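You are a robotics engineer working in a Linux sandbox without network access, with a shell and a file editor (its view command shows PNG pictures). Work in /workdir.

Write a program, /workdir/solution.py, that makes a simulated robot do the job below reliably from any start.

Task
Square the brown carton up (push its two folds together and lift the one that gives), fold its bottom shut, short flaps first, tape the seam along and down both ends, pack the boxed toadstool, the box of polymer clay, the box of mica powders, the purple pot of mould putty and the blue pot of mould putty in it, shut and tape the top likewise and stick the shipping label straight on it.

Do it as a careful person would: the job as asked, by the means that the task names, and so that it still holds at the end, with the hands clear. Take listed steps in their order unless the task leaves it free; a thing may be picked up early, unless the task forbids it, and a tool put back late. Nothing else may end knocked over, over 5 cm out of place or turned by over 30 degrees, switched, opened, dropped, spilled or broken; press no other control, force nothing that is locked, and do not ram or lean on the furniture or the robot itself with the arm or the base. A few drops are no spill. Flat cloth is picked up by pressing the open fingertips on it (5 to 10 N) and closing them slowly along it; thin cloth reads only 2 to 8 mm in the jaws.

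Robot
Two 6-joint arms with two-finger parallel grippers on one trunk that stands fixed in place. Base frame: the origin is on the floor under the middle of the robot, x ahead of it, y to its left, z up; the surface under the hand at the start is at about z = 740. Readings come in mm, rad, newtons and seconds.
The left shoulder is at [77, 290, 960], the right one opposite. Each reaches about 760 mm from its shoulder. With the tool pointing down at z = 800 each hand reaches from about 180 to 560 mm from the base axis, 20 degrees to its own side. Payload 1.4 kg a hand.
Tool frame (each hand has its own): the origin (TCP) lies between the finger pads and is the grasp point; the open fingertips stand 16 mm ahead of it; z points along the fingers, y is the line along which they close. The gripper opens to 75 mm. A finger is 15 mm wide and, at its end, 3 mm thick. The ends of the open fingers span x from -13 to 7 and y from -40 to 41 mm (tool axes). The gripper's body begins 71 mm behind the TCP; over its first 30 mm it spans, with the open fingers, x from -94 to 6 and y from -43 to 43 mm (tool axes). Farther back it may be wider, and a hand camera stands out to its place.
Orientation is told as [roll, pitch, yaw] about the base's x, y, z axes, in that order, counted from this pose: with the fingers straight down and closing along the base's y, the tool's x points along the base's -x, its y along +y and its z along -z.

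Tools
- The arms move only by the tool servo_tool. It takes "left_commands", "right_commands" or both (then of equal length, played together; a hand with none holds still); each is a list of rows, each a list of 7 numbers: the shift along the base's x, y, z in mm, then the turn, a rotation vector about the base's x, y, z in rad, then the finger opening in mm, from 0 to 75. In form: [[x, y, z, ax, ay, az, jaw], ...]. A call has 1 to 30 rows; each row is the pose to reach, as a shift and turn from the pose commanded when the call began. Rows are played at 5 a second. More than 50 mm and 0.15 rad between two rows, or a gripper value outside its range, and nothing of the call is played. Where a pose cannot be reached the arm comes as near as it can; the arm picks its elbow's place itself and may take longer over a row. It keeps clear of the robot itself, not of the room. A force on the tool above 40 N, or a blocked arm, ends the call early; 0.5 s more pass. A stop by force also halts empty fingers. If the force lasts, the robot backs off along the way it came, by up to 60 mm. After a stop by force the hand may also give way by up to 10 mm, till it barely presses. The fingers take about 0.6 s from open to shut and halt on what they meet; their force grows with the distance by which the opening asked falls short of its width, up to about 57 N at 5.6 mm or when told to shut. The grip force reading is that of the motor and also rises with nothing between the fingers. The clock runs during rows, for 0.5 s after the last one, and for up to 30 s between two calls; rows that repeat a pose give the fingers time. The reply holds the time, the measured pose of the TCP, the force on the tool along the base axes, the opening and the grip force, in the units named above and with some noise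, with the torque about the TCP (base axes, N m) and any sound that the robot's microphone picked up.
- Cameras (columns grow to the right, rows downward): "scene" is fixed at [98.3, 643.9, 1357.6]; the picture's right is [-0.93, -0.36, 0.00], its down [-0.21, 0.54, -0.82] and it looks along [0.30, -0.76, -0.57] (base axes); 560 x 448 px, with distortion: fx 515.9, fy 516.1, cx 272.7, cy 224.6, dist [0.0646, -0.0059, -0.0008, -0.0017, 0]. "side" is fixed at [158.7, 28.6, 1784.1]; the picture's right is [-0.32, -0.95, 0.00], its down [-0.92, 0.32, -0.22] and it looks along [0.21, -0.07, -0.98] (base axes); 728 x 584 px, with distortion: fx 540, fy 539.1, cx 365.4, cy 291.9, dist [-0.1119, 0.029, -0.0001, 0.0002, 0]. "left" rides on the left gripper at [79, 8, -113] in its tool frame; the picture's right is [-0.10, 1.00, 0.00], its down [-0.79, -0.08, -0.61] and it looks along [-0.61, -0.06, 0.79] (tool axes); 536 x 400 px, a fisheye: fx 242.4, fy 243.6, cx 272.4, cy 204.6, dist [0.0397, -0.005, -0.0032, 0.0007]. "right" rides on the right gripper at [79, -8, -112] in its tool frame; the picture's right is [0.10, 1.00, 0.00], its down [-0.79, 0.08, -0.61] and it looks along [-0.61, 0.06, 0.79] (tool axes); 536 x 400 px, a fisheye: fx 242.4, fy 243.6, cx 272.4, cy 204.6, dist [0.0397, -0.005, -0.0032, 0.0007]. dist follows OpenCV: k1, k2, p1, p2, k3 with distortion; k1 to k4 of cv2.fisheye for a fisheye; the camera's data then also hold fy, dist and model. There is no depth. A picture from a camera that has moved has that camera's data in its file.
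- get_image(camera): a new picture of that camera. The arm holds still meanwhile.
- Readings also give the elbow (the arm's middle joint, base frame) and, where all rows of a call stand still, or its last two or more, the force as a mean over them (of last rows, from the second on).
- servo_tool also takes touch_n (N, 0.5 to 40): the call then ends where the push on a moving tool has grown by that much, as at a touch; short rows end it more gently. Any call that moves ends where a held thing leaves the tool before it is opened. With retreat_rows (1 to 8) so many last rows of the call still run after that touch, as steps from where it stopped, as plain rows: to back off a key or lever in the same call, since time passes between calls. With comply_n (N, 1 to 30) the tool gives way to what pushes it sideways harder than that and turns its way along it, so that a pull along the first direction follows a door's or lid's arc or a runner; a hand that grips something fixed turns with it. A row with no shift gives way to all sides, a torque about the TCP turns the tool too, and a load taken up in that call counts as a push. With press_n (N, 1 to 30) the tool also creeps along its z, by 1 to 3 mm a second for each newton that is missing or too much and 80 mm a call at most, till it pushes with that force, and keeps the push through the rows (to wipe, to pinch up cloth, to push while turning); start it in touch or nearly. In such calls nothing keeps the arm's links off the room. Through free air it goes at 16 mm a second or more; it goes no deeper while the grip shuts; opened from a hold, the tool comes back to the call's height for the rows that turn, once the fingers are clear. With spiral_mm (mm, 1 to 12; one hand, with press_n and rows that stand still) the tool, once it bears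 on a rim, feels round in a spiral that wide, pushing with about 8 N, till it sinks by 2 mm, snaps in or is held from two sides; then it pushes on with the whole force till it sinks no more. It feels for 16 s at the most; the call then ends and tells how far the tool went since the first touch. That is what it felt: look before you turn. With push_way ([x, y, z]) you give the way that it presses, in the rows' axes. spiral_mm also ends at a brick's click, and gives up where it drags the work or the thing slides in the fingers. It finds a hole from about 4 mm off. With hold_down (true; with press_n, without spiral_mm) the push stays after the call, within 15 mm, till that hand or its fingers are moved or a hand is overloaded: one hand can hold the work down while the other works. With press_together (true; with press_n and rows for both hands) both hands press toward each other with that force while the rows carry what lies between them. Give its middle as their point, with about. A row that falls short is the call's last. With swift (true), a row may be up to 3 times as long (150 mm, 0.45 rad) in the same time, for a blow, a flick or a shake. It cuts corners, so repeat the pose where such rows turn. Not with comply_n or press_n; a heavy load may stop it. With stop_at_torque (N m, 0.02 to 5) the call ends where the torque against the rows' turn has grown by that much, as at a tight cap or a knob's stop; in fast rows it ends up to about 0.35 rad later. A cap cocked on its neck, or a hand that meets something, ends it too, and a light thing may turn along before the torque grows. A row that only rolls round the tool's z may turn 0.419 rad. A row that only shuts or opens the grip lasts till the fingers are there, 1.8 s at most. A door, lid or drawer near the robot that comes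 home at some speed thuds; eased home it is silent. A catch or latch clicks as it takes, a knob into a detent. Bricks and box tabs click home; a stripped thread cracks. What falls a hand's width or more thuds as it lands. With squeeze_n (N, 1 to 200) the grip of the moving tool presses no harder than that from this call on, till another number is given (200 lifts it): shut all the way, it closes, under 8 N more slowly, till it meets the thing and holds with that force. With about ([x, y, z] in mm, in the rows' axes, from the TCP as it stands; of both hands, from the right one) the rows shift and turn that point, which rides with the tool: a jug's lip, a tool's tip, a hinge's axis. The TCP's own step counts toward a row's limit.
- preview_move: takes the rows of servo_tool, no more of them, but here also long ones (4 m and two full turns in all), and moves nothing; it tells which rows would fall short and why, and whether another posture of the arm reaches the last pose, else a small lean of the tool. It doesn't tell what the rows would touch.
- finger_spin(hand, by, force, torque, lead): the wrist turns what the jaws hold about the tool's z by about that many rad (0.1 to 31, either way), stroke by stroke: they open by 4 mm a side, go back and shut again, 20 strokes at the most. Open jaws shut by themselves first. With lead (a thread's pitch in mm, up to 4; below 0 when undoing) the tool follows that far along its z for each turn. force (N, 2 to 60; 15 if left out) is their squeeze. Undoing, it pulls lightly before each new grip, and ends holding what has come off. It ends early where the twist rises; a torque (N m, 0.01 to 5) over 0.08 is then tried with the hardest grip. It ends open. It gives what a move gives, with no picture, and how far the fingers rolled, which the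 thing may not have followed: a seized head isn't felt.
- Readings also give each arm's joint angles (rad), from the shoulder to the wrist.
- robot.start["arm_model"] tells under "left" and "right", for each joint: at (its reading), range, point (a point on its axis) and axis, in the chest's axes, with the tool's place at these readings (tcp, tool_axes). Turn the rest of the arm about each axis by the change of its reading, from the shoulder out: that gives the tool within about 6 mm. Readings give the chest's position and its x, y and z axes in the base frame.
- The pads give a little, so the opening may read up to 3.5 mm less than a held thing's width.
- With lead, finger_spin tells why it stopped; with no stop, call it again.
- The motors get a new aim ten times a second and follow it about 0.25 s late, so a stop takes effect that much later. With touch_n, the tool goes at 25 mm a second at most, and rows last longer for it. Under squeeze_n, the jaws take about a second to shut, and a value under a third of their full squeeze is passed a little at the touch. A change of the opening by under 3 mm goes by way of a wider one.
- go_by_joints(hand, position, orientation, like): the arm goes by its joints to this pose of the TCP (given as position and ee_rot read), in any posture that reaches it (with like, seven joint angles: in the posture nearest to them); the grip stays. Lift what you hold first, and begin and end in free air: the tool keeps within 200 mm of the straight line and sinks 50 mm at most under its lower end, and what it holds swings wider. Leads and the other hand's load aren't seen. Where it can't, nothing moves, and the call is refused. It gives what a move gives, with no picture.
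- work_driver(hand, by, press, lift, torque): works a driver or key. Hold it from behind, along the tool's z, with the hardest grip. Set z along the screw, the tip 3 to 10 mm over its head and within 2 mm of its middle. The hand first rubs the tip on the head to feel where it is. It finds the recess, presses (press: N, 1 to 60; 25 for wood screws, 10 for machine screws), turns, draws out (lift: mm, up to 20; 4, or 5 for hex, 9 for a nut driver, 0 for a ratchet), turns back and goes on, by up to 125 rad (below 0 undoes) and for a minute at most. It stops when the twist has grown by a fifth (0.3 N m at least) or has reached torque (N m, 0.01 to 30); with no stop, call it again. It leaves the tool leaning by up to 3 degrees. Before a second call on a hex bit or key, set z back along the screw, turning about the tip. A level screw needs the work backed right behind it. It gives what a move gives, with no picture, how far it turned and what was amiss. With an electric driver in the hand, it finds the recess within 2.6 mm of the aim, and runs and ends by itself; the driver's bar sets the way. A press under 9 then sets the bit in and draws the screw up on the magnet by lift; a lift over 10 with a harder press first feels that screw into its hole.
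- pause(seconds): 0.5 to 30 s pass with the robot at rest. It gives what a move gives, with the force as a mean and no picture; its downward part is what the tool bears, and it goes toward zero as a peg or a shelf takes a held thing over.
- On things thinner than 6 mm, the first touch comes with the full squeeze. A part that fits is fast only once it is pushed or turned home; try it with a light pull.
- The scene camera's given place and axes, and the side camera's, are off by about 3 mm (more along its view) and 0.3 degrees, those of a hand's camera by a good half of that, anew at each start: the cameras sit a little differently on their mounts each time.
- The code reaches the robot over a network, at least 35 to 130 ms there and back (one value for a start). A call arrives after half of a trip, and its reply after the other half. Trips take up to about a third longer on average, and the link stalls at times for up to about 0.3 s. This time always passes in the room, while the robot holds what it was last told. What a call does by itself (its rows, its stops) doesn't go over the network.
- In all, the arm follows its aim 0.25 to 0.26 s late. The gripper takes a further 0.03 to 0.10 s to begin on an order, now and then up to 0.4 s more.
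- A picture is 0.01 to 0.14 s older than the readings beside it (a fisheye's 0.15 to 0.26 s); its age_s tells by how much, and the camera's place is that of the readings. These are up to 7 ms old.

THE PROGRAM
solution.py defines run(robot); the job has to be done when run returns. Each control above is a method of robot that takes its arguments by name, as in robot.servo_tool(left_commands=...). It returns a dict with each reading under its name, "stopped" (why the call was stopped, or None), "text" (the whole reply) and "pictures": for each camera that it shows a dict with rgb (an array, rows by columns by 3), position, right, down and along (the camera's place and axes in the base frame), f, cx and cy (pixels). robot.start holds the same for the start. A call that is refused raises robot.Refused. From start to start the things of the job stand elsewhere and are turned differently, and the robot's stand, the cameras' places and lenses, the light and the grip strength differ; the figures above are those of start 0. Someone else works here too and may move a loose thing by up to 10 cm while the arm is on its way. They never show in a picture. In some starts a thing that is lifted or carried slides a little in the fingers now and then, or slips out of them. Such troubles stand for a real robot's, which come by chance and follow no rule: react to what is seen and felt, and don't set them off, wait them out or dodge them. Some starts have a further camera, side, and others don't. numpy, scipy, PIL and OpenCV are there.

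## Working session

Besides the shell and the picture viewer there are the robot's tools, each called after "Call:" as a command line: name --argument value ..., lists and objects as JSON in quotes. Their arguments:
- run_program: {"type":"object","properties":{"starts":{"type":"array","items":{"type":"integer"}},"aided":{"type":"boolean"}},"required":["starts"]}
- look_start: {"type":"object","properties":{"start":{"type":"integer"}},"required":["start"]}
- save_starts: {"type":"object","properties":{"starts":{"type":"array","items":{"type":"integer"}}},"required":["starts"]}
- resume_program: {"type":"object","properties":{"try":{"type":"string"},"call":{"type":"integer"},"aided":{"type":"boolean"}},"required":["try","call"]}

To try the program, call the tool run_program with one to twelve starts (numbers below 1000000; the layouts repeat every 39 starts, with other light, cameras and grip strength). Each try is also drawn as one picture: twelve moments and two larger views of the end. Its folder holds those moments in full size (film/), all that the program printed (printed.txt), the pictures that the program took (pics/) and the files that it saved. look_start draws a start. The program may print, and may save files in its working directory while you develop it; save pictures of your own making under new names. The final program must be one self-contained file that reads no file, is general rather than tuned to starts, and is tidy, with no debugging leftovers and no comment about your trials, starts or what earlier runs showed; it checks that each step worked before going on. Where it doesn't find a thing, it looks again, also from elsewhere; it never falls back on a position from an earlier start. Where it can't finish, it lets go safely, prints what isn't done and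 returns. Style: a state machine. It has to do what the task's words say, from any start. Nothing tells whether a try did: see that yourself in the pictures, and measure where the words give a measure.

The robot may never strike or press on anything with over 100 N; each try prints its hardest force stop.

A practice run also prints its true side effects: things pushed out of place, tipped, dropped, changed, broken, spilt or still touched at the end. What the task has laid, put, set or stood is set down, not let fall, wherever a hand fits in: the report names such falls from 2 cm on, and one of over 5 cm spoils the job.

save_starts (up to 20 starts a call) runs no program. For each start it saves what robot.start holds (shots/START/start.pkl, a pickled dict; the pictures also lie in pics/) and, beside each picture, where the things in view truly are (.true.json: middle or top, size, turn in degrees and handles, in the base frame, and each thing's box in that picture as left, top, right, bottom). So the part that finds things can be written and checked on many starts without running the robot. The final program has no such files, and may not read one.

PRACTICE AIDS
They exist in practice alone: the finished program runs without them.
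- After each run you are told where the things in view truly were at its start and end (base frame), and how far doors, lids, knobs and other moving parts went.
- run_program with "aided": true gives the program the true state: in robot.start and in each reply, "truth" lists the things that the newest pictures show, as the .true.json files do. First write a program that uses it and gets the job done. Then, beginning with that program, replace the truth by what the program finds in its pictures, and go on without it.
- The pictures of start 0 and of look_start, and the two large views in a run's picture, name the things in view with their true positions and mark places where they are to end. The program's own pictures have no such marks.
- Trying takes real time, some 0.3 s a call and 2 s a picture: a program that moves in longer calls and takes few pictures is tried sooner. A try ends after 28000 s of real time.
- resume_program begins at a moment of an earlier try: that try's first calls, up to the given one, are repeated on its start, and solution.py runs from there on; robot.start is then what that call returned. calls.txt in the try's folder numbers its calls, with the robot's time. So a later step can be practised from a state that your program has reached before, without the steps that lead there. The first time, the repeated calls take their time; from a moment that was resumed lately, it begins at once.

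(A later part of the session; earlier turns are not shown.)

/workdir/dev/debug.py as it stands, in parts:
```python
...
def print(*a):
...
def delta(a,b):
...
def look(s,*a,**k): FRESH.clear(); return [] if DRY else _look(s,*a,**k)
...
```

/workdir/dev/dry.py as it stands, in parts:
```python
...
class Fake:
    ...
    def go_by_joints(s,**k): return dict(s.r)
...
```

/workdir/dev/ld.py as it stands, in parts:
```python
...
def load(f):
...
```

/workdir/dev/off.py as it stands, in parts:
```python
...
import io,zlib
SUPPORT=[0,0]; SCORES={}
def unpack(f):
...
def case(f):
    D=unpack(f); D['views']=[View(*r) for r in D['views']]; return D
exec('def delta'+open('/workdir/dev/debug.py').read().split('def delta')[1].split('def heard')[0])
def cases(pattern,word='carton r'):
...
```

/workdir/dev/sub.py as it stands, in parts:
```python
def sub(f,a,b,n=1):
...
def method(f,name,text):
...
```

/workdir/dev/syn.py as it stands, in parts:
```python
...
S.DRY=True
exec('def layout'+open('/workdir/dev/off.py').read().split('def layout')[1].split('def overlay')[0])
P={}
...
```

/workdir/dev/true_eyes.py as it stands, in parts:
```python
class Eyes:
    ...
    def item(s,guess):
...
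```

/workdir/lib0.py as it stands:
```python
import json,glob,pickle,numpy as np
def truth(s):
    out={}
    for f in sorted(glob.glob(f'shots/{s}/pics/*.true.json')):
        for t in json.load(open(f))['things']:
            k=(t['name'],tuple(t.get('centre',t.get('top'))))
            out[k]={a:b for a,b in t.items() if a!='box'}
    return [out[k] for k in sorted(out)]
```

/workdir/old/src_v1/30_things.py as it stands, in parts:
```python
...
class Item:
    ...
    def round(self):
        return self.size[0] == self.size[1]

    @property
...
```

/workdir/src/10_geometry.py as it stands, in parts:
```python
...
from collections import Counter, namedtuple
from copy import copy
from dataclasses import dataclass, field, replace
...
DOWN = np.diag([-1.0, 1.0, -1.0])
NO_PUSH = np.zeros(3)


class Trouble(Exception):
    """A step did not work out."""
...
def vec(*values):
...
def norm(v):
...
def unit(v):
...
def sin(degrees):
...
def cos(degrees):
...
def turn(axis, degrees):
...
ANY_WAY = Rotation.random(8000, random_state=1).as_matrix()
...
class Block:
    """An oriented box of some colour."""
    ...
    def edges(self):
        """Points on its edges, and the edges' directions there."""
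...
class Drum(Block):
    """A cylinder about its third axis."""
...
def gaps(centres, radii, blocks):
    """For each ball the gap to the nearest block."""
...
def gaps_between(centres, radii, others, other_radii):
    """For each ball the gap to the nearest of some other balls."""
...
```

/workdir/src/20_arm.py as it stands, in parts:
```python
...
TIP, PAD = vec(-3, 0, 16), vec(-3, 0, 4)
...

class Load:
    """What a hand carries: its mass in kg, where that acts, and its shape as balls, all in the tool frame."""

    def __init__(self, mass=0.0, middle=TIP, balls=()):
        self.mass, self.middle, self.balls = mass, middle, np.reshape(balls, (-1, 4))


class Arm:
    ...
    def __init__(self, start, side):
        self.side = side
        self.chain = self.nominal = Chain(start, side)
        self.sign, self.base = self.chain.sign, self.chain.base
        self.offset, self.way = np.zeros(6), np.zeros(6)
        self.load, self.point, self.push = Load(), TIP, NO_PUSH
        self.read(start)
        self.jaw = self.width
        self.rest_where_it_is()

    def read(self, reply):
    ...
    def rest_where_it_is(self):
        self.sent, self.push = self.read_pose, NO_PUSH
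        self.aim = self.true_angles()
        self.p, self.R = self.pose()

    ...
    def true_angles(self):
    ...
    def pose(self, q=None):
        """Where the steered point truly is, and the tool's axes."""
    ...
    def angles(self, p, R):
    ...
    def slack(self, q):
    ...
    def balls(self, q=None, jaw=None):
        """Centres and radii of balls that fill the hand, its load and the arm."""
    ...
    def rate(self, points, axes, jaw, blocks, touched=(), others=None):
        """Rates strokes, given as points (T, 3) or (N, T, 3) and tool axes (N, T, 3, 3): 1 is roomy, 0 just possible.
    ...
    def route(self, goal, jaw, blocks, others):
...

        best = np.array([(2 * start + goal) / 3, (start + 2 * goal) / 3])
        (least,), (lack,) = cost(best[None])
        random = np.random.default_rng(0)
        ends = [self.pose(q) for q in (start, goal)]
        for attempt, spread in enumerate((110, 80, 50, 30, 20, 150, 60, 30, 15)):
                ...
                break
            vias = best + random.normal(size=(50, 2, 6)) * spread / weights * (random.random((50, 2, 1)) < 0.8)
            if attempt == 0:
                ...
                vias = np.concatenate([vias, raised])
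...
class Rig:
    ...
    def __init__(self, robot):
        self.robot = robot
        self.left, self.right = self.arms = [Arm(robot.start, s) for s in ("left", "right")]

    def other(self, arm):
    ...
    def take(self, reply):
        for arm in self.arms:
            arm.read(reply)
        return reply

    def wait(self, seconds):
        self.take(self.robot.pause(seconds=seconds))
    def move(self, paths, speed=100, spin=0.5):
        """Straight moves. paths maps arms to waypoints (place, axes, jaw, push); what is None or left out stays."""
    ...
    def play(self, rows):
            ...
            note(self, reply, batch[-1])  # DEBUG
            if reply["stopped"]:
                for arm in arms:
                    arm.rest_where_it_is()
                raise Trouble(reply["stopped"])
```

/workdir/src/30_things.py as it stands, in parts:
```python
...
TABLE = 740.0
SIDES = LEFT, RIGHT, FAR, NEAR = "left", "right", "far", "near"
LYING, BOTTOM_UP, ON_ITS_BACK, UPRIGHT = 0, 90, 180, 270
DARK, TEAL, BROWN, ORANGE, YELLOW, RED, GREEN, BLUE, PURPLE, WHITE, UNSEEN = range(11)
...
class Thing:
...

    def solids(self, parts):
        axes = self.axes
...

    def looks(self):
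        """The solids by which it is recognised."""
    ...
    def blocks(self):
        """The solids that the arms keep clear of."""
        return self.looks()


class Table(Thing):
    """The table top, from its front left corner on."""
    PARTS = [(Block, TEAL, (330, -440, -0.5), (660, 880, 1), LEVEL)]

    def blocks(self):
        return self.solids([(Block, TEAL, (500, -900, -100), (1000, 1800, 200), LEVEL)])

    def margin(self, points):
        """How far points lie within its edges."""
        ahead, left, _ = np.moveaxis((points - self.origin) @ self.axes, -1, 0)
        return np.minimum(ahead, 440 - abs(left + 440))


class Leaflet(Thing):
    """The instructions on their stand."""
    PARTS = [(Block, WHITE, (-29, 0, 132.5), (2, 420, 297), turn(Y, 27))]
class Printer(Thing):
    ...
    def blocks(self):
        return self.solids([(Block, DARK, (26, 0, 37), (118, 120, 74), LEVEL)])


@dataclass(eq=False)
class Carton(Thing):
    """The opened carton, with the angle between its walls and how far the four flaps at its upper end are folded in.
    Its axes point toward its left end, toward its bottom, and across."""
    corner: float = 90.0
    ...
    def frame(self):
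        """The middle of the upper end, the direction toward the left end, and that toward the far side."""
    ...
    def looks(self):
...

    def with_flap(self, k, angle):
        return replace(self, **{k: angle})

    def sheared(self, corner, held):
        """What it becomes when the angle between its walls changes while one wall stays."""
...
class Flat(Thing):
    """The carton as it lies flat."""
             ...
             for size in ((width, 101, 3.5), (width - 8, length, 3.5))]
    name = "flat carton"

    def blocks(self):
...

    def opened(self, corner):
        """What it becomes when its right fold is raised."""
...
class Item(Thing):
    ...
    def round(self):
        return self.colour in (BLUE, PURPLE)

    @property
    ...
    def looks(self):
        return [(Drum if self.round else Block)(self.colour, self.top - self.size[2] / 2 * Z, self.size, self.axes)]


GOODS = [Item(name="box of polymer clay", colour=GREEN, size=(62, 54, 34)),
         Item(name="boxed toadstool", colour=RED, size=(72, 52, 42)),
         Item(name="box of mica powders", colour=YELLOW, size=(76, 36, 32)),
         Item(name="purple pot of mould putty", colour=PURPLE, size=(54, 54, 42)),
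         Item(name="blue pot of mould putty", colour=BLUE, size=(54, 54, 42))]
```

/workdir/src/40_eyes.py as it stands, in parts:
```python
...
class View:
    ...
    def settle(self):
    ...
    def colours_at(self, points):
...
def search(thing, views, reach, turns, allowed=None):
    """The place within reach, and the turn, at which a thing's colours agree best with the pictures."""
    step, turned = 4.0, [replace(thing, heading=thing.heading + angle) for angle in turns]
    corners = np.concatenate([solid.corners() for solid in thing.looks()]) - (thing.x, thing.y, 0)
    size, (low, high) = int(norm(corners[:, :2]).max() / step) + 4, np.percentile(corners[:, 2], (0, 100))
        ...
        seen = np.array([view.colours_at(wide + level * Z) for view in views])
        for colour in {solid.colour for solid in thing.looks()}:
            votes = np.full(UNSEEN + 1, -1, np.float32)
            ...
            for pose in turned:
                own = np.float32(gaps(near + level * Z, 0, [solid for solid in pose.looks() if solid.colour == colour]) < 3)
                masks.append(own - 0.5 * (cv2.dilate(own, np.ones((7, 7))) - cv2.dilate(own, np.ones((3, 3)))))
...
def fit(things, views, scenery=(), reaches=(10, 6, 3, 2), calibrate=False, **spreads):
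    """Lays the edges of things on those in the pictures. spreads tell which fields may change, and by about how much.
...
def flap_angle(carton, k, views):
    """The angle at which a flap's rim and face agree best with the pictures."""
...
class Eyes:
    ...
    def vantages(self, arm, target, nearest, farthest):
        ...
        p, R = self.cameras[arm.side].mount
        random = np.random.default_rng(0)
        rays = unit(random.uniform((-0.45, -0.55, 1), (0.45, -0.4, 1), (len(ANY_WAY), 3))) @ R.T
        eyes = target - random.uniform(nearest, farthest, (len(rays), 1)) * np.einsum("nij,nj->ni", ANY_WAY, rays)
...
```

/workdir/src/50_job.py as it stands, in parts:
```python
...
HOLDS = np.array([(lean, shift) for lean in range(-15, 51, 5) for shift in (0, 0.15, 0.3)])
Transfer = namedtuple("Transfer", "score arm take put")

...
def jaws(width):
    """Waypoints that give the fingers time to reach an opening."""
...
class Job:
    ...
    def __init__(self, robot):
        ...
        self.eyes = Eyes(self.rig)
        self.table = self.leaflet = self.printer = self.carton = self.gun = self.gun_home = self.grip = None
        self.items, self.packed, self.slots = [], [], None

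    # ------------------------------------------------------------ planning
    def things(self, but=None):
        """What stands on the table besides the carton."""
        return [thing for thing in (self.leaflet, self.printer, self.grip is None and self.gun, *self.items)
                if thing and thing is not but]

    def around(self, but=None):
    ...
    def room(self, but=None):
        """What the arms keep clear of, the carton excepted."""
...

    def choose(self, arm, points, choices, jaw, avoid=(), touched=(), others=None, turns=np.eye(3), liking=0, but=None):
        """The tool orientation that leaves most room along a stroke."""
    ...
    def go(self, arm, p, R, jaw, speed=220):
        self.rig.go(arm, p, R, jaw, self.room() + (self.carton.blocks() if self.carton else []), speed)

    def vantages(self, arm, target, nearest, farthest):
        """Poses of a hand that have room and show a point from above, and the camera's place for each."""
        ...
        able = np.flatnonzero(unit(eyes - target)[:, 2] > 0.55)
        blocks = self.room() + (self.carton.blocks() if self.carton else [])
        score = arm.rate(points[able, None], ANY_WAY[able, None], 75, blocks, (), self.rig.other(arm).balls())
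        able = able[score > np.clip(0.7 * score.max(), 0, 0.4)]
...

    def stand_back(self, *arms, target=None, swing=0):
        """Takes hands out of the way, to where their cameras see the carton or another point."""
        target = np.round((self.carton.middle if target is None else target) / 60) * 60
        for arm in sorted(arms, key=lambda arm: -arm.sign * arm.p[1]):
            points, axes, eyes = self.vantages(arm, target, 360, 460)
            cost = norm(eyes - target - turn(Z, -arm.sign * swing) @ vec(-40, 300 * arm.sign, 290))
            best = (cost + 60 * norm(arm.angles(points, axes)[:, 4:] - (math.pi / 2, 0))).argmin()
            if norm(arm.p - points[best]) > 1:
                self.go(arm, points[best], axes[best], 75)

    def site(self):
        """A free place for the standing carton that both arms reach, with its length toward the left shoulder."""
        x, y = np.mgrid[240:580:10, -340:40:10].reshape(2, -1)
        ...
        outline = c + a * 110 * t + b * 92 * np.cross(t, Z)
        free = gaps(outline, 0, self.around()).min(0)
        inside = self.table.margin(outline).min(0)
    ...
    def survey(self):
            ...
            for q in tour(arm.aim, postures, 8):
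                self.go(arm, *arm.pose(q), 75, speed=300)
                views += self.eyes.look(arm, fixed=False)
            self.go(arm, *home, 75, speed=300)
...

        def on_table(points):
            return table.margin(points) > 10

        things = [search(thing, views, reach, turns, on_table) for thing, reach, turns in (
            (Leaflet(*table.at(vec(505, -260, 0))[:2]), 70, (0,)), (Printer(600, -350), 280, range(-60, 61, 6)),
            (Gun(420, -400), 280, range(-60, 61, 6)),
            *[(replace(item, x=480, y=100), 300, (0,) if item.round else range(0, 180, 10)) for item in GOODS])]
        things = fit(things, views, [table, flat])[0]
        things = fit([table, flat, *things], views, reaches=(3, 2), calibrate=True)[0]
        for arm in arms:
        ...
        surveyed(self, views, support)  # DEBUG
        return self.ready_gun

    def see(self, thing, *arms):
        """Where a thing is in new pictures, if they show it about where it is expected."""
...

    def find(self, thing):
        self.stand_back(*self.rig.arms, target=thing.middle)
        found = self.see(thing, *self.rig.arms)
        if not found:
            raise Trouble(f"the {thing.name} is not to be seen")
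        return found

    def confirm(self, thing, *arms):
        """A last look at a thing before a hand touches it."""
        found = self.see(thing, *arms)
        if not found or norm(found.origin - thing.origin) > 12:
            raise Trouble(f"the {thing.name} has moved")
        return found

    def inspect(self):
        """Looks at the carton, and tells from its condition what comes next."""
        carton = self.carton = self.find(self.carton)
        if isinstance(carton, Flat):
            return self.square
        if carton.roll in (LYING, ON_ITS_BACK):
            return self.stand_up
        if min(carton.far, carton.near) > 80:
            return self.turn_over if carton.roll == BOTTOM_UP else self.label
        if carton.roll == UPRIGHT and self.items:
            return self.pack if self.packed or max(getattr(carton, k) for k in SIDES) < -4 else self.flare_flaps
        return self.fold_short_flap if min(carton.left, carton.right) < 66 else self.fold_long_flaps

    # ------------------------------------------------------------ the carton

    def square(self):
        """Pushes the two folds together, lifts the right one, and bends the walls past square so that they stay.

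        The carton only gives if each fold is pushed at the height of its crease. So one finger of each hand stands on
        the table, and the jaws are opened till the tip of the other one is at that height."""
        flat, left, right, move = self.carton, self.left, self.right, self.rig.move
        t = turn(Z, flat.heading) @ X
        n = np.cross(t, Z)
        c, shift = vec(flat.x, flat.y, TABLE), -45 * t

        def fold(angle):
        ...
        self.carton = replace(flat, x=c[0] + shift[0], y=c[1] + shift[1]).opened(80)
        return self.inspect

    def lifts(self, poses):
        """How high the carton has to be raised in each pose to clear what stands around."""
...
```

```bash
cd /workdir && cp -r src old/src_v3 && cat > /tmp/ed.py <<'E'
import sys; sys.path.insert(0,'/workdir/dev')
from sub import *
# ---- arms
sub('20','''class Load:
    """What a hand carries: its mass in kg, where that acts, and its shape as balls, all in the tool frame."""

    def __init__(self, mass=0.0, middle=TIP, balls=()):
        self.mass, self.middle, self.balls = mass, middle, np.reshape(balls, (-1, 4))
''','''# What a hand carries: the thing as it lay, the point and the tool's axes of the grip in the thing's frame, and in the
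# tool frame its mass (kg), where that acts, and its shape as balls.
Load = namedtuple("Load", "thing point axes mass middle balls", defaults=(None, None, None, 0.0, TIP, np.zeros((0, 4))))
''')
sub('20','''float)


# What a hand''','''float)
# What a hand''')
sub('20','''        random = np.random.default_rng(0)
''','')
sub('20','''best + random.normal(size=(50, 2, 6)) * spread / weights * (random.random''','''best + RANDOM.normal(size=(50, 2, 6)) * spread / weights * (RANDOM.random''')
sub('10','''NO_PUSH = np.zeros(3)
''','''NO_PUSH = np.zeros(3)
RANDOM = np.random.default_rng(0)
''')
sub('10','from copy import copy','from contextlib import suppress\nfrom copy import copy')
sub('20','''        self.jaw = self.width
        self.rest_where_it_is()''','''        self.jaw, self.sent = self.width, self.read_pose
        self.rest_where_it_is()''')
sub('20','''        self.sent, self.push = self.read_pose, NO_PUSH
        self.aim = self.true_angles()''','''        self.push = NO_PUSH
        self.aim = self.true_angles()''')
method('20','lacking','')
sub('20','''        self.robot = robot
''','''        self.robot, self.heard = robot, ""
''')
sub('20','''            arm.read(reply)
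        return reply
''','''            arm.read(reply)
        self.heard += "".join(line for line in reply["text"].splitlines() if line.startswith("heard"))
        return reply
''')
sub('20','''            if reply["stopped"]:
                for arm in arms:
                    arm.rest_where_it_is()
                raise Trouble(reply["stopped"])
''','''            if reply["stopped"] or "out of reach" in reply["text"]:
                for arm in arms:
                    self.halt(arm, reply)
                raise Trouble(reply["stopped"] or "a pose is out of reach")

    def halt(self, arm, reply):
        """After a call that ended early, makes the pose that an arm has got to the commanded one."""
        arm.sent = arm.read_pose
        if "commanded pose is now the measured" not in reply["text"]:
            with suppress(self.robot.Refused):
                self.take(self.robot.go_by_joints(hand=arm.side, **{
                    name: list(reply[f"{arm.side}_{reading}"])
                    for name, reading in (("position", "position"), ("orientation", "ee_rot"), ("like", "joint angles"))}))
        arm.rest_where_it_is()
''')
# ---- things
sub('30','''        return self.looks()


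class Table''','''        return self.looks()

    def bulk(self):
        """The solids by which it is searched for."""
        return self.looks()

    def postures(self):
        """The ways in which it may lie after a mishap, each with the turns to be tried."""
        return [(self, range(0, 360, 8))]


class Table''')
sub('30','''        return self.solids([(Block, DARK, (26, 0, 37), (118, 120, 74), LEVEL)])
''','''        return self.solids([(Block, DARK, (26, 0, 37), (118, 120, 74), LEVEL)])


class Label(Thing):
    PARTS = [(Block, WHITE, (0, 0, 0), (115.5, 76.8, 0.5), LEVEL)]
    name = "label"
''')
sub('30','''    def with_flap(self, k, angle):''','''    def bulk(self):
        low, high = -127 if self.roll < ON_ITS_BACK else -50.5, 50.5 + 76 * cos(max(self.far, self.near))
        return [Block(BROWN, self.middle + (low + high) / 2 * self.up + s * self.across,
                      (217, high - low, 53 * sin(self.corner)), self.axes) for s in (-52, 0, 52)]

    def postures(self):
        if self.roll == LYING:
            poses = [Flat(self.x, self.y, self.heading), *[replace(self, corner=a) for a in (25, 50, 78)]]
        elif self.roll == BOTTOM_UP:
            poses = [self, Carton(self.x, self.y, self.heading, corner=self.corner)]
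        else:
            poses = [replace(self, roll=UPRIGHT), replace(self, roll=ON_ITS_BACK),
                     replace(self, roll=BOTTOM_UP, **dict.fromkeys(SIDES, 90))]
        return [(pose, range(-66, 67, 6)) for pose in poses]

    def with_flap(self, k, angle):''')
sub('30','''    name = "flat carton"
''','''    name, corner = "carton", 0
''')
sub('30','''    def opened(self, corner):''','''    def postures(self):
        return self.opened(0).postures()

    def opened(self, corner):''')
sub('30','''        return self.colour in (BLUE, PURPLE)
''','''        return self.size[0] == self.size[1]
''')
sub('30','''        return [(Drum if self.round else Block)(self.colour, self.top - self.size[2] / 2 * Z, self.size, self.axes)]
''','''        middle = self.top - self.size[2] / 2 * Z
        if self.colour in (BLUE, PURPLE):
            return [Drum(self.colour, middle, sorted(self.size)[::-1], self.axes @ turn(X, 0 if self.round else 90))]
        return [Block(self.colour, middle, self.size, self.axes)]

    def postures(self):
        low, wide, long = sorted(self.size)
        poses = [replace(self, size=size) for size in dict.fromkeys(((long, wide, low), (long, low, wide), (wide, low, long)))]
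        return [(pose, (0,) if pose.round else range(0, 180, 10)) for pose in poses]
''')
# ---- eyes
sub('40','for solid in thing.looks()]) - (thing.x','for solid in thing.bulk()]) - (thing.x')
sub('40','for solid in thing.looks()}:','for solid in thing.bulk()}:')
sub('40','for solid in pose.looks() if','for solid in pose.bulk() if')
method('40','locate','''
def locate(guesses, views, scenery=(), **spreads):
    """Of some guesses at a thing the one that the pictures bear out best, laid on them; None if they bear out none."""
    best, least = None, 0
    for thing in guesses:
        if isinstance(thing, Carton):
            for reaches in ((20, 12), (6, 4)):
                (thing,), _ = fit([thing], views, scenery, reaches, corner=8)
                for k in (FAR, NEAR, LEFT, RIGHT) if thing.roll in (BOTTOM_UP, UPRIGHT) else (FAR,):
                    thing = thing.with_flap(k, flap_angle(thing, k, views))
            (thing,), support = fit([thing], views, scenery, (3, 2), corner=8)
        else:
            (thing,), support = fit([thing], views, scenery, **spreads)
        found, due = support.sum(0)
        inner = np.concatenate([0.8 * solid.edges()[0] + 0.2 * solid.centre for solid in thing.looks()])
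        seen = np.array([view.colours_at(inner) for view in views])
        score = found - max(10, 0.4 * due) - 2 * due * (seen == TEAL).sum() / max((seen != UNSEEN).sum(), 1)
        SUPPORT.append('%d/%d/%d%%' % (found, due, 100 * (seen == TEAL).sum() / max((seen != UNSEEN).sum(), 1)))  # DEBUG
        if score > least:
            best, least = thing, score
    return best
''')
sub('dev/off.py','SUPPORT=[0,0]','SUPPORT=[]')
E
python3 /tmp/ed.py; cat > dev/f3.py <<'E'
from off import *
class Load0: pass
import off; off.Load=Load0
rng=np.random.default_rng(int(sys.argv[1]))
for f in cases('059*',' '):
    D=case(f); t=D['truth']; V=D['views']; g=D['guess']; out=[]
    if not t or D['k']: continue
    V=[v for v in V if v.camera.name!='side']; table=D['scenery'][0]
    SUPPORT.clear(); c=locate([g],V,D['scenery']); out+=[delta(c,t),*SUPPORT,'|']
    a=rng.uniform(0,360); r=rng.uniform(30,100)
    g=replace(g,x=g.x+r*cos(a),y=g.y+r*sin(a),heading=g.heading+rng.uniform(-20,20))
    SUPPORT.clear(); c=locate([g],V,D['scenery']); out+=[int(r),delta(c,t),*SUPPORT,'|']
    t0=time.time(); SUPPORT.clear()
    for v in V: v.slip*=0; v.settle()
    c=locate([search(p,V,200,tu,lambda p:table.margin(p)>0) for p,tu in g.postures()],V,D['scenery']); out+=[delta(c,t),*SUPPORT]
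    print(f[23:-4],t.name[:6],*out,'%.1fs'%(time.time()-t0))
E
cd dev; python3 f3.py 0
```

```text
0/v000 tape g (2,0,0,0) 111/154/0% | 48 - 43/142/0% | (2,0,0,0) 110/154/0% 0.7s
0/v001 tape g (2,-1,0,0) 108/154/0% | 86 - 15/118/39% | (2,-1,0,0) 109/154/0% 0.8s
0/v002 carton (0,-1,0,0) 140/165/0% | 81 (-41,-3,-1,0) 65/158/0% | (0,0,0,0) 138/167/0% 95/202/8% 21/147/7% 18/154/13% 1.9s
1/v000 tape g (-1,-1,0,0) 110/148/0% | 87 - 22/141/8% | (-1,-1,0,0) 110/148/0% 0.6s
1/v001 tape g (0,0,0,0) 100/135/0% | 32 (-1,0,3,0) 59/107/0% | (0,0,0,0) 103/135/0% 0.6s
1/v002 carton (-1,1,0,0) 222/226/0% | 90 - 24/189/9% | (-1,1,0,0) 222/226/0% 250/324/0% 88/251/13% 87/251/13% 2.0s
1/v007 carton (0,0,0,1,0,0,-4,0) 200/271/0% | 59 (0,0,0,1,0,0,-2,0) 201/263/0% | (0,0,0,1,0,0,-4,0) 55/224/10% 122/247/9% 201/272/0% 198/271/0% 2.1s
1/v010 carton (0,2,-1,2,0,0,1,0) 188/221/0% | 76 - 41/231/10% | (0,3,-1,1,0,-2,1,0) 167/220/0% 22/138/14% 1.2s
1/v012 carton (-1,1,-2,2,0,-2,1,0) 165/223/0% | 56 - 49/162/1% | (-1,1,-2,2,0,-2,1,2) 164/224/0% 85/197/8% 1.2s
1/v014 carton (0,1,-2,2,0,2,1,0) 152/192/0% | 77 - 47/184/14% | (0,1,-2,2,0,2,1,0) 153/192/0% 128/233/6% 1.1s
1/v018 carton (0,1,0,-1,0,-2,-4,0) 80/95/0% | 57 (1,1,0,-1,-74,6,0,0) 82/94/0% | (0,1,0,-1,0,-2,-4,0) 80/95/0% 63/118/13% 0.8s
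1/v019 tape g (0,0,0,0) 116/142/0% | 66 - 9/89/10% | (0,0,0,0) 115/142/0% 0.9s
1/v026 tape g (0,2,-1,0) 129/159/0% | 92 - 1/117/74% | (0,2,-1,0) 130/159/0% 0.7s
15/v000 tape g (2,1,0,0) 143/168/0% | 70 - 2/110/36% | (2,1,0,0) 143/168/0% 0.7s
15/v001 tape g (2,0,0,0) 125/151/0% | 53 - 37/125/13% | (2,0,0,0) 125/151/0% 0.6s
15/v002 carton (2,-1,0,0) 199/203/0% | 45 (2,0,0,0) 197/203/0% | (2,-1,0,0) 199/203/0% 243/316/0% 84/221/10% 66/238/16% 1.8s
15/v007 carton (1,0,0,-1,0,0,0,0) 174/225/0% | 88 - 47/202/8% | (1,-1,0,-1,0,0,0,0) 20/172/22% 48/261/7% 174/227/0% 173/225/0% 2.0s
15/v010 carton (3,-1,-1,2,-2,0,0,-2) 202/235/0% | 91 - 47/202/13% | (3,-1,-1,2,-2,0,0,-2) 202/235/0% 65/199/15% 1.4s
15/v012 carton (1,2,-1,2,0,-1,0,0) 166/226/0% | 40 (1,2,-1,2,0,-1,0,0) 167/226/0% | (1,2,-1,2,0,-1,0,0) 166/226/0% 59/222/11% 1.5s
15/v014 carton (3,-1,-1,0,-2,0,0,0) 188/251/0% | 46 - 33/181/6% | (3,-1,-1,0,-2,0,0,0) 188/251/0% 80/239/13% 1.0s
15/v016 carton (1,2,-1,1,0,0,0,-2) 200/227/0% | 43 (-5,4,-1,-11,-10,-4,-2,0) 98/176/4% | (1,2,-1,1,0,0,0,-2) 199/228/0% 68/156/10% 1.0s
15/v020 carton (1,3,-1,2,0,-2,-4,-4) 120/143/0% | 50 (1,3,-1,2,0,-2,-4,-4) 118/143/0% | (1,3,-1,2,0,-2,-4,-4) 120/143/0% 46/149/15% 1.0s
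15/v021 tape g (2,0,0,0) 152/165/0% | 95 - 5/114/33% | (2,0,0,0) 151/165/0% 0.7s
15/v028 tape g (2,1,0,0) 144/157/0% | 74 - 24/110/24% | (2,1,0,0) 144/157/0% 0.7s
15/v029 carton - 10/167/47% | 96 - 8/103/20% | (-31,-30,-89,4,4,-8,4,6) 67/98/0% 41/112/1% 1.2s
15/v033 carton (124,96,-1,6,1,1,5,-5) 104/199/0% | 73 - 22/140/5% | (122,95,0,-2,85,87,85,85) 114/202/0% 61/178/2% 102/140/0% 2.2s
17/v000 tape g (1,1,0,0) 96/127/0% | 62 - 5/127/62% | (1,1,0,0) 97/126/0% 0.9s
17/v001 tape g (1,1,0,0) 67/93/0% | 67 - 21/88/15% | (1,1,0,0) 66/92/0% 0.9s
17/v002 carton (0,1,0,0) 203/216/0% | 81 - 85/196/15% | (0,1,0,0) 202/216/0% 232/353/0% 30/228/21% 22/226/17% 2.4s
2/v000 tape g (-1,-1,0,0) 97/139/0% | 38 - 39/142/0% | (-1,-1,0,0) 97/139/0% 0.9s
2/v001 tape g (-2,0,0,0) 97/127/0% | 97 - 11/109/30% | (-2,0,0,0) 97/127/0% 1.0s
2/v002 carton (0,0,0,0) 220/239/0% | 98 - 13/241/28% | (0,-1,0,0) 216/238/0% 84/254/12% 24/148/10% 21/158/9% 2.6s
2/v007 carton (0,0,0,0,0,0,2,0) 141/194/0% | 98 - 18/223/10% | (0,0,0,-1,0,0,0,0) 41/160/3% 33/223/3% 142/193/0% 148/204/0% 2.5s
2/v010 carton (1,1,-1,2,-2,0,3,0) 182/209/0% | 63 - 62/194/10% | (1,1,-1,2,-2,0,3,0) 182/209/0% 64/198/11% 1.0s
2/v012 carton (-1,1,-1,2,0,-3,0,0) 186/224/0% | 94 - 28/182/23% | (-1,1,-1,2,0,-3,0,0) 186/224/0% 51/145/8% 1.0s
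2/v014 carton (1,0,-1,2,0,-2,0,0) 176/200/0% | 60 - 53/156/3% | (1,0,-1,2,0,-2,0,0) 176/200/0% 87/205/9% 1.0s
2/v018 carton (0,0,0,-1,0,0,-1,0) 86/94/0% | 81 (0,0,0,-1,-2,-2,-3,-2) 87/95/0% | (0,0,0,-1,0,0,-1,0) 86/94/0% 69/106/12% 0.8s
2/v019 tape g (-3,-1,0,0) 117/140/0% | 80 - 10/100/21% | (-3,-1,0,0) 117/140/0% 0.9s
2/v026 tape g (-2,-1,0,0) 115/140/0% | 65 - 7/82/14% | (-2,-1,0,0) 115/139/0% 1.3s
2/v027 carton - 17/137/44% | 88 - 12/164/52% | (-22,-35,88,5,-8,-37,37,51) 63/81/0% 81/189/6% 1.7s
6/v000 tape g (-1,1,0,0) 92/112/0% | 60 - 21/105/18% | (-1,1,0,0) 93/112/0% 1.1s
6/v001 tape g (-1,1,0,0) 88/107/0% | 48 - 31/118/12% | (-1,1,0,0) 88/107/0% 1.3s
6/v002 carton (-1,1,0,0) 189/223/0% | 45 (-1,1,0,0) 189/223/0% | (-1,1,0,0) 189/223/0% 83/205/2% 28/202/10% 19/191/15% 2.0s
```

```bash
cd /workdir && cat > /tmp/ed.py <<'E'
import sys; sys.path.insert(0,'/workdir/dev')
from sub import *
sub('30','range(-66, 67, 6)','range(-90, 90, 6)')
sub('40','def locate(guesses, views, scenery=(), **spreads):','def locate(guesses, views, scenery=(), share=0.5, **spreads):')
sub('40','''laid on them; None if they bear out none."""''','''laid on them.

    None if they show less than that share of the edges of each."""''')
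sub('40','max(10, 0.4 * due)','max(10, share * due)')
sub('40','''        random = np.random.default_rng(0)
        rays = unit(random.uniform(''','''        rays = unit(np.random.default_rng(0).uniform(''')
sub('50','''        self.table = self.leaflet = self.printer = self.carton = self.gun = self.gun_home = self.grip = None
        self.items, self.packed, self.slots = [], [], None
''','''        self.table = self.leaflet = self.printer = self.carton = self.gun = self.gun_home = self.label = None
        self.items, self.packed, self.slots = [], [], None
        self.taped, self.smoothed, self.visits = set(), False, Counter()

    def run(self):
        state = self.survey
        while state:
            self.visits[state.__name__] += 1
            if self.visits[state.__name__] > VISITS.get(state.__name__, 6):
                state = self.give_up
            try:
                state = state()
            except (Trouble, self.rig.robot.Refused) as trouble:
                print(f"{state.__name__}: {trouble}")
                troubled(self, trouble)  # DEBUG
                state = self.recover
            state = stepped(self, state)  # DEBUG
        print("Not done: " + ", ".join(self.undone()) if self.undone() else "The job is done.")

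    def undone(self):
        steps = {"squaring the carton": isinstance(self.carton, Carton),
                 "shutting and taping the bottom": BOTTOM_UP in self.taped,
                 **{f"packing the {item.name}": item.name in [thing.name for thing in self.packed] for item in GOODS},
                 "shutting and taping the top": UPRIGHT in self.taped, "sticking the label on": self.smoothed,
                 "putting the tape gun back": not self.gun or self.gun.near(self.gun_home)}
        return [step for step, done in steps.items() if not done]

    # ------------------------------------------------------------ after a mishap

    def let_go(self):
        """Ends all pushes, frees the hands, and puts back what they carry; only the label stays in the fingers."""
        self.rig.wait(0.5)
        for arm in self.rig.arms:
            arm.rest_where_it_is()
            if isinstance(arm.load.thing, (Gun, Item)) and arm.width < 8:
                self.note(replace(arm.load.thing, x=arm.p[0], y=arm.p[1]))
                arm.load = Load()
        self.rig.move({arm: jaws(0 if arm.load.thing else min(75, arm.width + 10)) for arm in self.rig.arms})
        for arm in self.rig.arms:
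            self.back_off(arm)
        for arm in self.rig.arms:
            if isinstance(arm.load.thing, (Gun, Item)):
                self.stand_back(self.rig.other(arm))
                self.lay(arm, arm.load.thing)

    def back_off(self, arm):
        """Moves a hand a little, the way that frees it best."""
        ways = unit(np.vstack([Z, -arm.R[:, 2], ANY_WAY[:80, 2] + 0.6 * Z]))
        q = arm.angles(arm.p + ways[:, None] * vec(10, 25, 50)[:, None], arm.R)
        centres, radii = arm.balls(q)
        gap = np.minimum(gaps(centres, radii, self.obstacles()), gaps_between(centres, radii, *self.rig.other(arm).balls()))
        score = np.minimum(gap, 15).sum(-1) + 300 * np.minimum(arm.slack(q), 0)
        self.rig.move({arm: [(arm.p + 50 * ways[score.sum(-1).argmax()],)]}, speed=50)

    def recover(self):
        """Lets go and finds everything anew."""
        self.let_go()
        if not self.slots:
            return self.survey
        self.carton = self.find(self.carton)
        views = self.eyes.look(*self.rig.arms)
        for thing in (self.gun, *self.items):
            self.note(self.see(thing, views) or self.find(thing))
        return self.inspect

    def give_up(self):
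        for step in (self.let_go, self.return_gun, self.finish):
            with suppress(Trouble, self.rig.robot.Refused):
                if self.slots:
                    step()

    def finish(self):
        self.stand_back(*self.rig.arms)
''')
sub('50','''Transfer = namedtuple(''','''VISITS = {"inspect": 80, "recover": 25, "pack": 25, "fold_short_flap": 14, "survey": 3}
Transfer = namedtuple(''')
sub('50','''        return [thing for thing in (self.leaflet, self.printer, self.grip is None and self.gun, *self.items)
                if thing and thing is not but]
''','''        absent = None, but, self.left.load.thing, self.right.load.thing
        return [thing for thing in (self.leaflet, self.printer, self.gun, *self.items) if thing not in absent]

    def note(self, thing):
        """Keeps in mind where the gun or an item is."""
        if isinstance(thing, Gun):
            self.gun = thing
            return
        self.items = [item for item in self.items if item.name != thing.name]
        (self.packed if thing.level > TABLE else self.items).append(thing)
''')
sub('50','''    def choose(self, arm''','''    def obstacles(self):
        return self.room() + (self.carton.blocks() if self.carton else [])

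    def choose(self, arm''')
sub('50','''jaw, self.room() + (self.carton.blocks() if self.carton else []), speed)''','''jaw, self.obstacles(), speed)''')
sub('50','''        blocks = self.room() + (self.carton.blocks() if self.carton else [])
        score = arm.rate(points[able, None], ANY_WAY[able, None], 75, blocks,''','''        score = arm.rate(points[able, None], ANY_WAY[able, None], 75, self.obstacles(),''')
method('50','stand_back','''
    def stand_back(self, *arms, target=None, swing=0):
        """Takes hands out of the way, to where their cameras see the carton or another thing."""
        target = np.round((target or self.carton).middle / 60 + Z) * 60
        for arm in sorted(arms, key=lambda arm: -arm.sign * arm.p[1]):
            points, axes, eyes = self.vantages(arm, target, 360, 460)
            cost = (norm(eyes - target - turn(Z, -arm.sign * swing) @ vec(-40, 290 * arm.sign, 290))
                    + 60 * norm(arm.angles(points, axes)[:, 4:] - (math.pi / 2, 0)) + self.eyes.hidden(target, eyes))
            best = cost.argmin()
            if norm(arm.p - points[best]) > 1:
                self.go(arm, points[best], axes[best], 0 if arm.load.thing else 75)
''')
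sub('40','''    def vantages(self, arm''','''    def hidden(self, target, hands):
        """How far a hand at each of these places would reach into the fixed cameras' lines of sight."""
        return sum(np.maximum(190 - norm(np.cross(hands - target, unit(camera.mount[0] - target))), 0)
                   for camera in self.cameras.values() if not camera.arm)

    def vantages(self, arm''')
sub('50','free = gaps(outline, 0, self.around()).min(0)','free = gaps(outline, 0, self.around() + (self.gun_home.blocks() if self.taped else [])).min(0)')
sub('50','''                self.go(arm, *arm.pose(q), 75, speed=300)
''','''                with suppress(Trouble):
                    self.go(arm, *arm.pose(q), 75, speed=300)
''')
sub('50','''        things = fit(things, views, [table, flat])[0]
''','''        things = [locate([thing], views, [table, flat, *[other for other in things if other is not thing]], 0.4)
                  or isinstance(thing, Leaflet) and thing for thing in things]
        if not all(things) or support[:, 0].sum() < 0.5 * support[:, 1].sum():
            raise Trouble("not everything is to be seen")
''')
sub('50','''        return self.ready_gun

''','''        return self.inspect

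''')
method('50','see','''
    def see(self, thing, views, share=0.5, guesses=()):
        """Where a thing is, if the pictures show it about where it is expected."""
        scenery = [other for other in (self.table, self.carton, *self.things(), *self.packed) if other.name != thing.name]
        return locate([thing, *guesses], views, scenery, share)
''')
method('50','find','''
    def find(self, thing):
        """Looks for a thing, from several places if need be."""
        for swing, reach in ((0, 170), (35, 300), (-25, 400), (15, 400)):
            self.stand_back(*self.rig.arms, target=thing, swing=swing)
            views = self.eyes.look(*self.rig.arms)
            found = self.see(thing, views, 0.65) or self.see(thing, views, 0.5, [
                search(pose, views, reach, turns, self.table.bears) for pose, turns in thing.postures()])
            if found and norm(found.middle - thing.middle) < 45:
                return found
            thing = found or thing
        raise Trouble(f"the {thing.name} is not to be seen")
''')
method('50','confirm','''
    def confirm(self, thing, *arms):
        """A last look at a thing before a hand touches it."""
        found = self.see(thing, self.eyes.look(*arms), 0.45)
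        if not found or not found.near(thing):
            raise Trouble(f"the {thing.name} has moved")
        return found
''')
method('50','inspect','''
    def inspect(self):
        """Looks at the carton, and tells from its condition what comes next."""
        if not self.parked:
            return self.park_gun
        carton = self.carton = self.find(self.carton)
        if carton.roll == LYING and carton.corner < 60:
            return self.square
        if carton.roll in (LYING, ON_ITS_BACK):
            return self.stand_up
        if carton.roll == UPRIGHT and self.items:
            flared = self.packed or self.visits["flare_flaps"] > 1 or max(getattr(carton, k) for k in SIDES) < -3
            return self.pack if flared else self.flare_flaps
        if min(carton.far, carton.near) < 78:
            covered = min(carton.far, carton.near) > 25
            return self.fold_long_flaps if covered or min(carton.left, carton.right) > 64 else self.fold_short_flap
        self.carton = carton.shut()
        if carton.roll not in self.taped:
            return self.tape
        if carton.roll == BOTTOM_UP:
            return self.turn_over
        if not self.label:
            return self.lay_label if self.right.load.thing else self.take_label
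        return self.return_gun if self.smoothed else self.smooth_label
''')
sub('50','self.taped, self.smoothed, self.visits = set(), False, Counter()','self.parked, self.taped, self.smoothed, self.visits = False, set(), False, Counter()')
sub('50','''
        def on_table(points):
            return table.margin(points) > 10

''','')
sub('50','turns, on_table)','turns, table.bears)')
sub('30','''        return np.minimum(ahead, 440 - abs(left + 440))
''','''        return np.minimum(ahead, 440 - abs(left + 440))

    def bears(self, points):
        return self.margin(points) > 0
''')
sub('30','''    def solids(self, parts):''','''    def near(self, other):
        return norm(self.origin - other.origin) < 12 and cos(self.heading - other.heading) > cos(8)

    def solids(self, parts):''')
sub('30','''    def sheared(self''','''    def shut(self):
        return replace(self, **dict.fromkeys(SIDES, 90))

    def sheared(self''')
sub('30''','''replace(self, roll=ON_ITS_BACK),
                     replace(self, roll=BOTTOM_UP, **dict.fromkeys(SIDES, 90))]''','''replace(self, roll=ON_ITS_BACK), replace(self.shut(), roll=BOTTOM_UP)]''')
E
python3 /tmp/ed.py; grep -n "def " src/50_job.py | wc -l; grep -h -B1 -A12 "above" runs/05[0-6]_*/printed.txt | cut -c1-200 | tail -40
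```

```text
52
[((1, 20), -107.24), ((1, 25), -106.83), ((1, 30), -106.42), ((1, 35), -106.01), ((1, 40), -105.59), ((1, 45), -105.18), ((1, 50), -104.77), ((1, 55), -104.36), ((1, 60), -103.97), ((-1, 20), 0.02), (
65 above bt=90 ft=90 lb=90 lt=90 lw=91 rt=90 (497,-36,792|136,90) l(0,2,0)w75 r(-1,2,-2)w0 
     [452.0, -103.0, 942.0] -130.0 39 [906.0, 978.0] [433.7 -79.8 967.7]
66 touch bt=90 ft=90 lb=90 lt=90 lw=91 rt=90 (497,-36,792|136,90) l(0,2,0)w75 r(0,1,0)w0 
     [445.0, -96.0, 872.0] -131.0 28 [845.0, 899.0] [420.  -67.2 889.8]
67 down bt=90 ft=90 lt=90 lw=91 rt=90 (497,-36,792|136,90) l(0,2,0)w75 r(2,2,5)w0 
     [444.0, -89.0, 854.0] -131.0 5 [844.0, 864.0] [414.5 -59.  855.3]
68 press bt=90 ft=90 lt=90 lw=91 rt=90 (497,-36,792|135,90) l(1,1,0)w0 r(2,3,5)w0 
     [444.0, -89.0, 853.0] -131.0 4 [844.0, 862.0] [414.6 -57.8 854.7]
69 out bt=90 ft=90 lt=90 lw=91 rt=90 (497,-36,792|135,90) l(-1,1,-2)w0 r(3,-4,-1)w8 right hand out of reachapproached as far as the arm can: row 13 (row 13: the arm would m
     [443.0, -88.0, 845.0] -131.0 0 [844.0, 846.0] [394.7 -44.1 857.3]
70 away bt=90 ft=90 lt=90 lw=91 rt=90 (497,-36,792|135,90) l(0,1,-2)w0 r(25,-25,-32)w8 right hand out of reachapproached as far as the arm can: row 1 (row 1: the arm would mee
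     [443.0, -88.0, 845.0] -131.0 0 [844.0, 846.0] [394.8 -44.1 857.6]
71 free bt=90 ft=90 lt=90 lw=91 rt=90 (497,-36,792|135,90) l(-2,2,-10)w0 r(25,-24,-32)w8 
```

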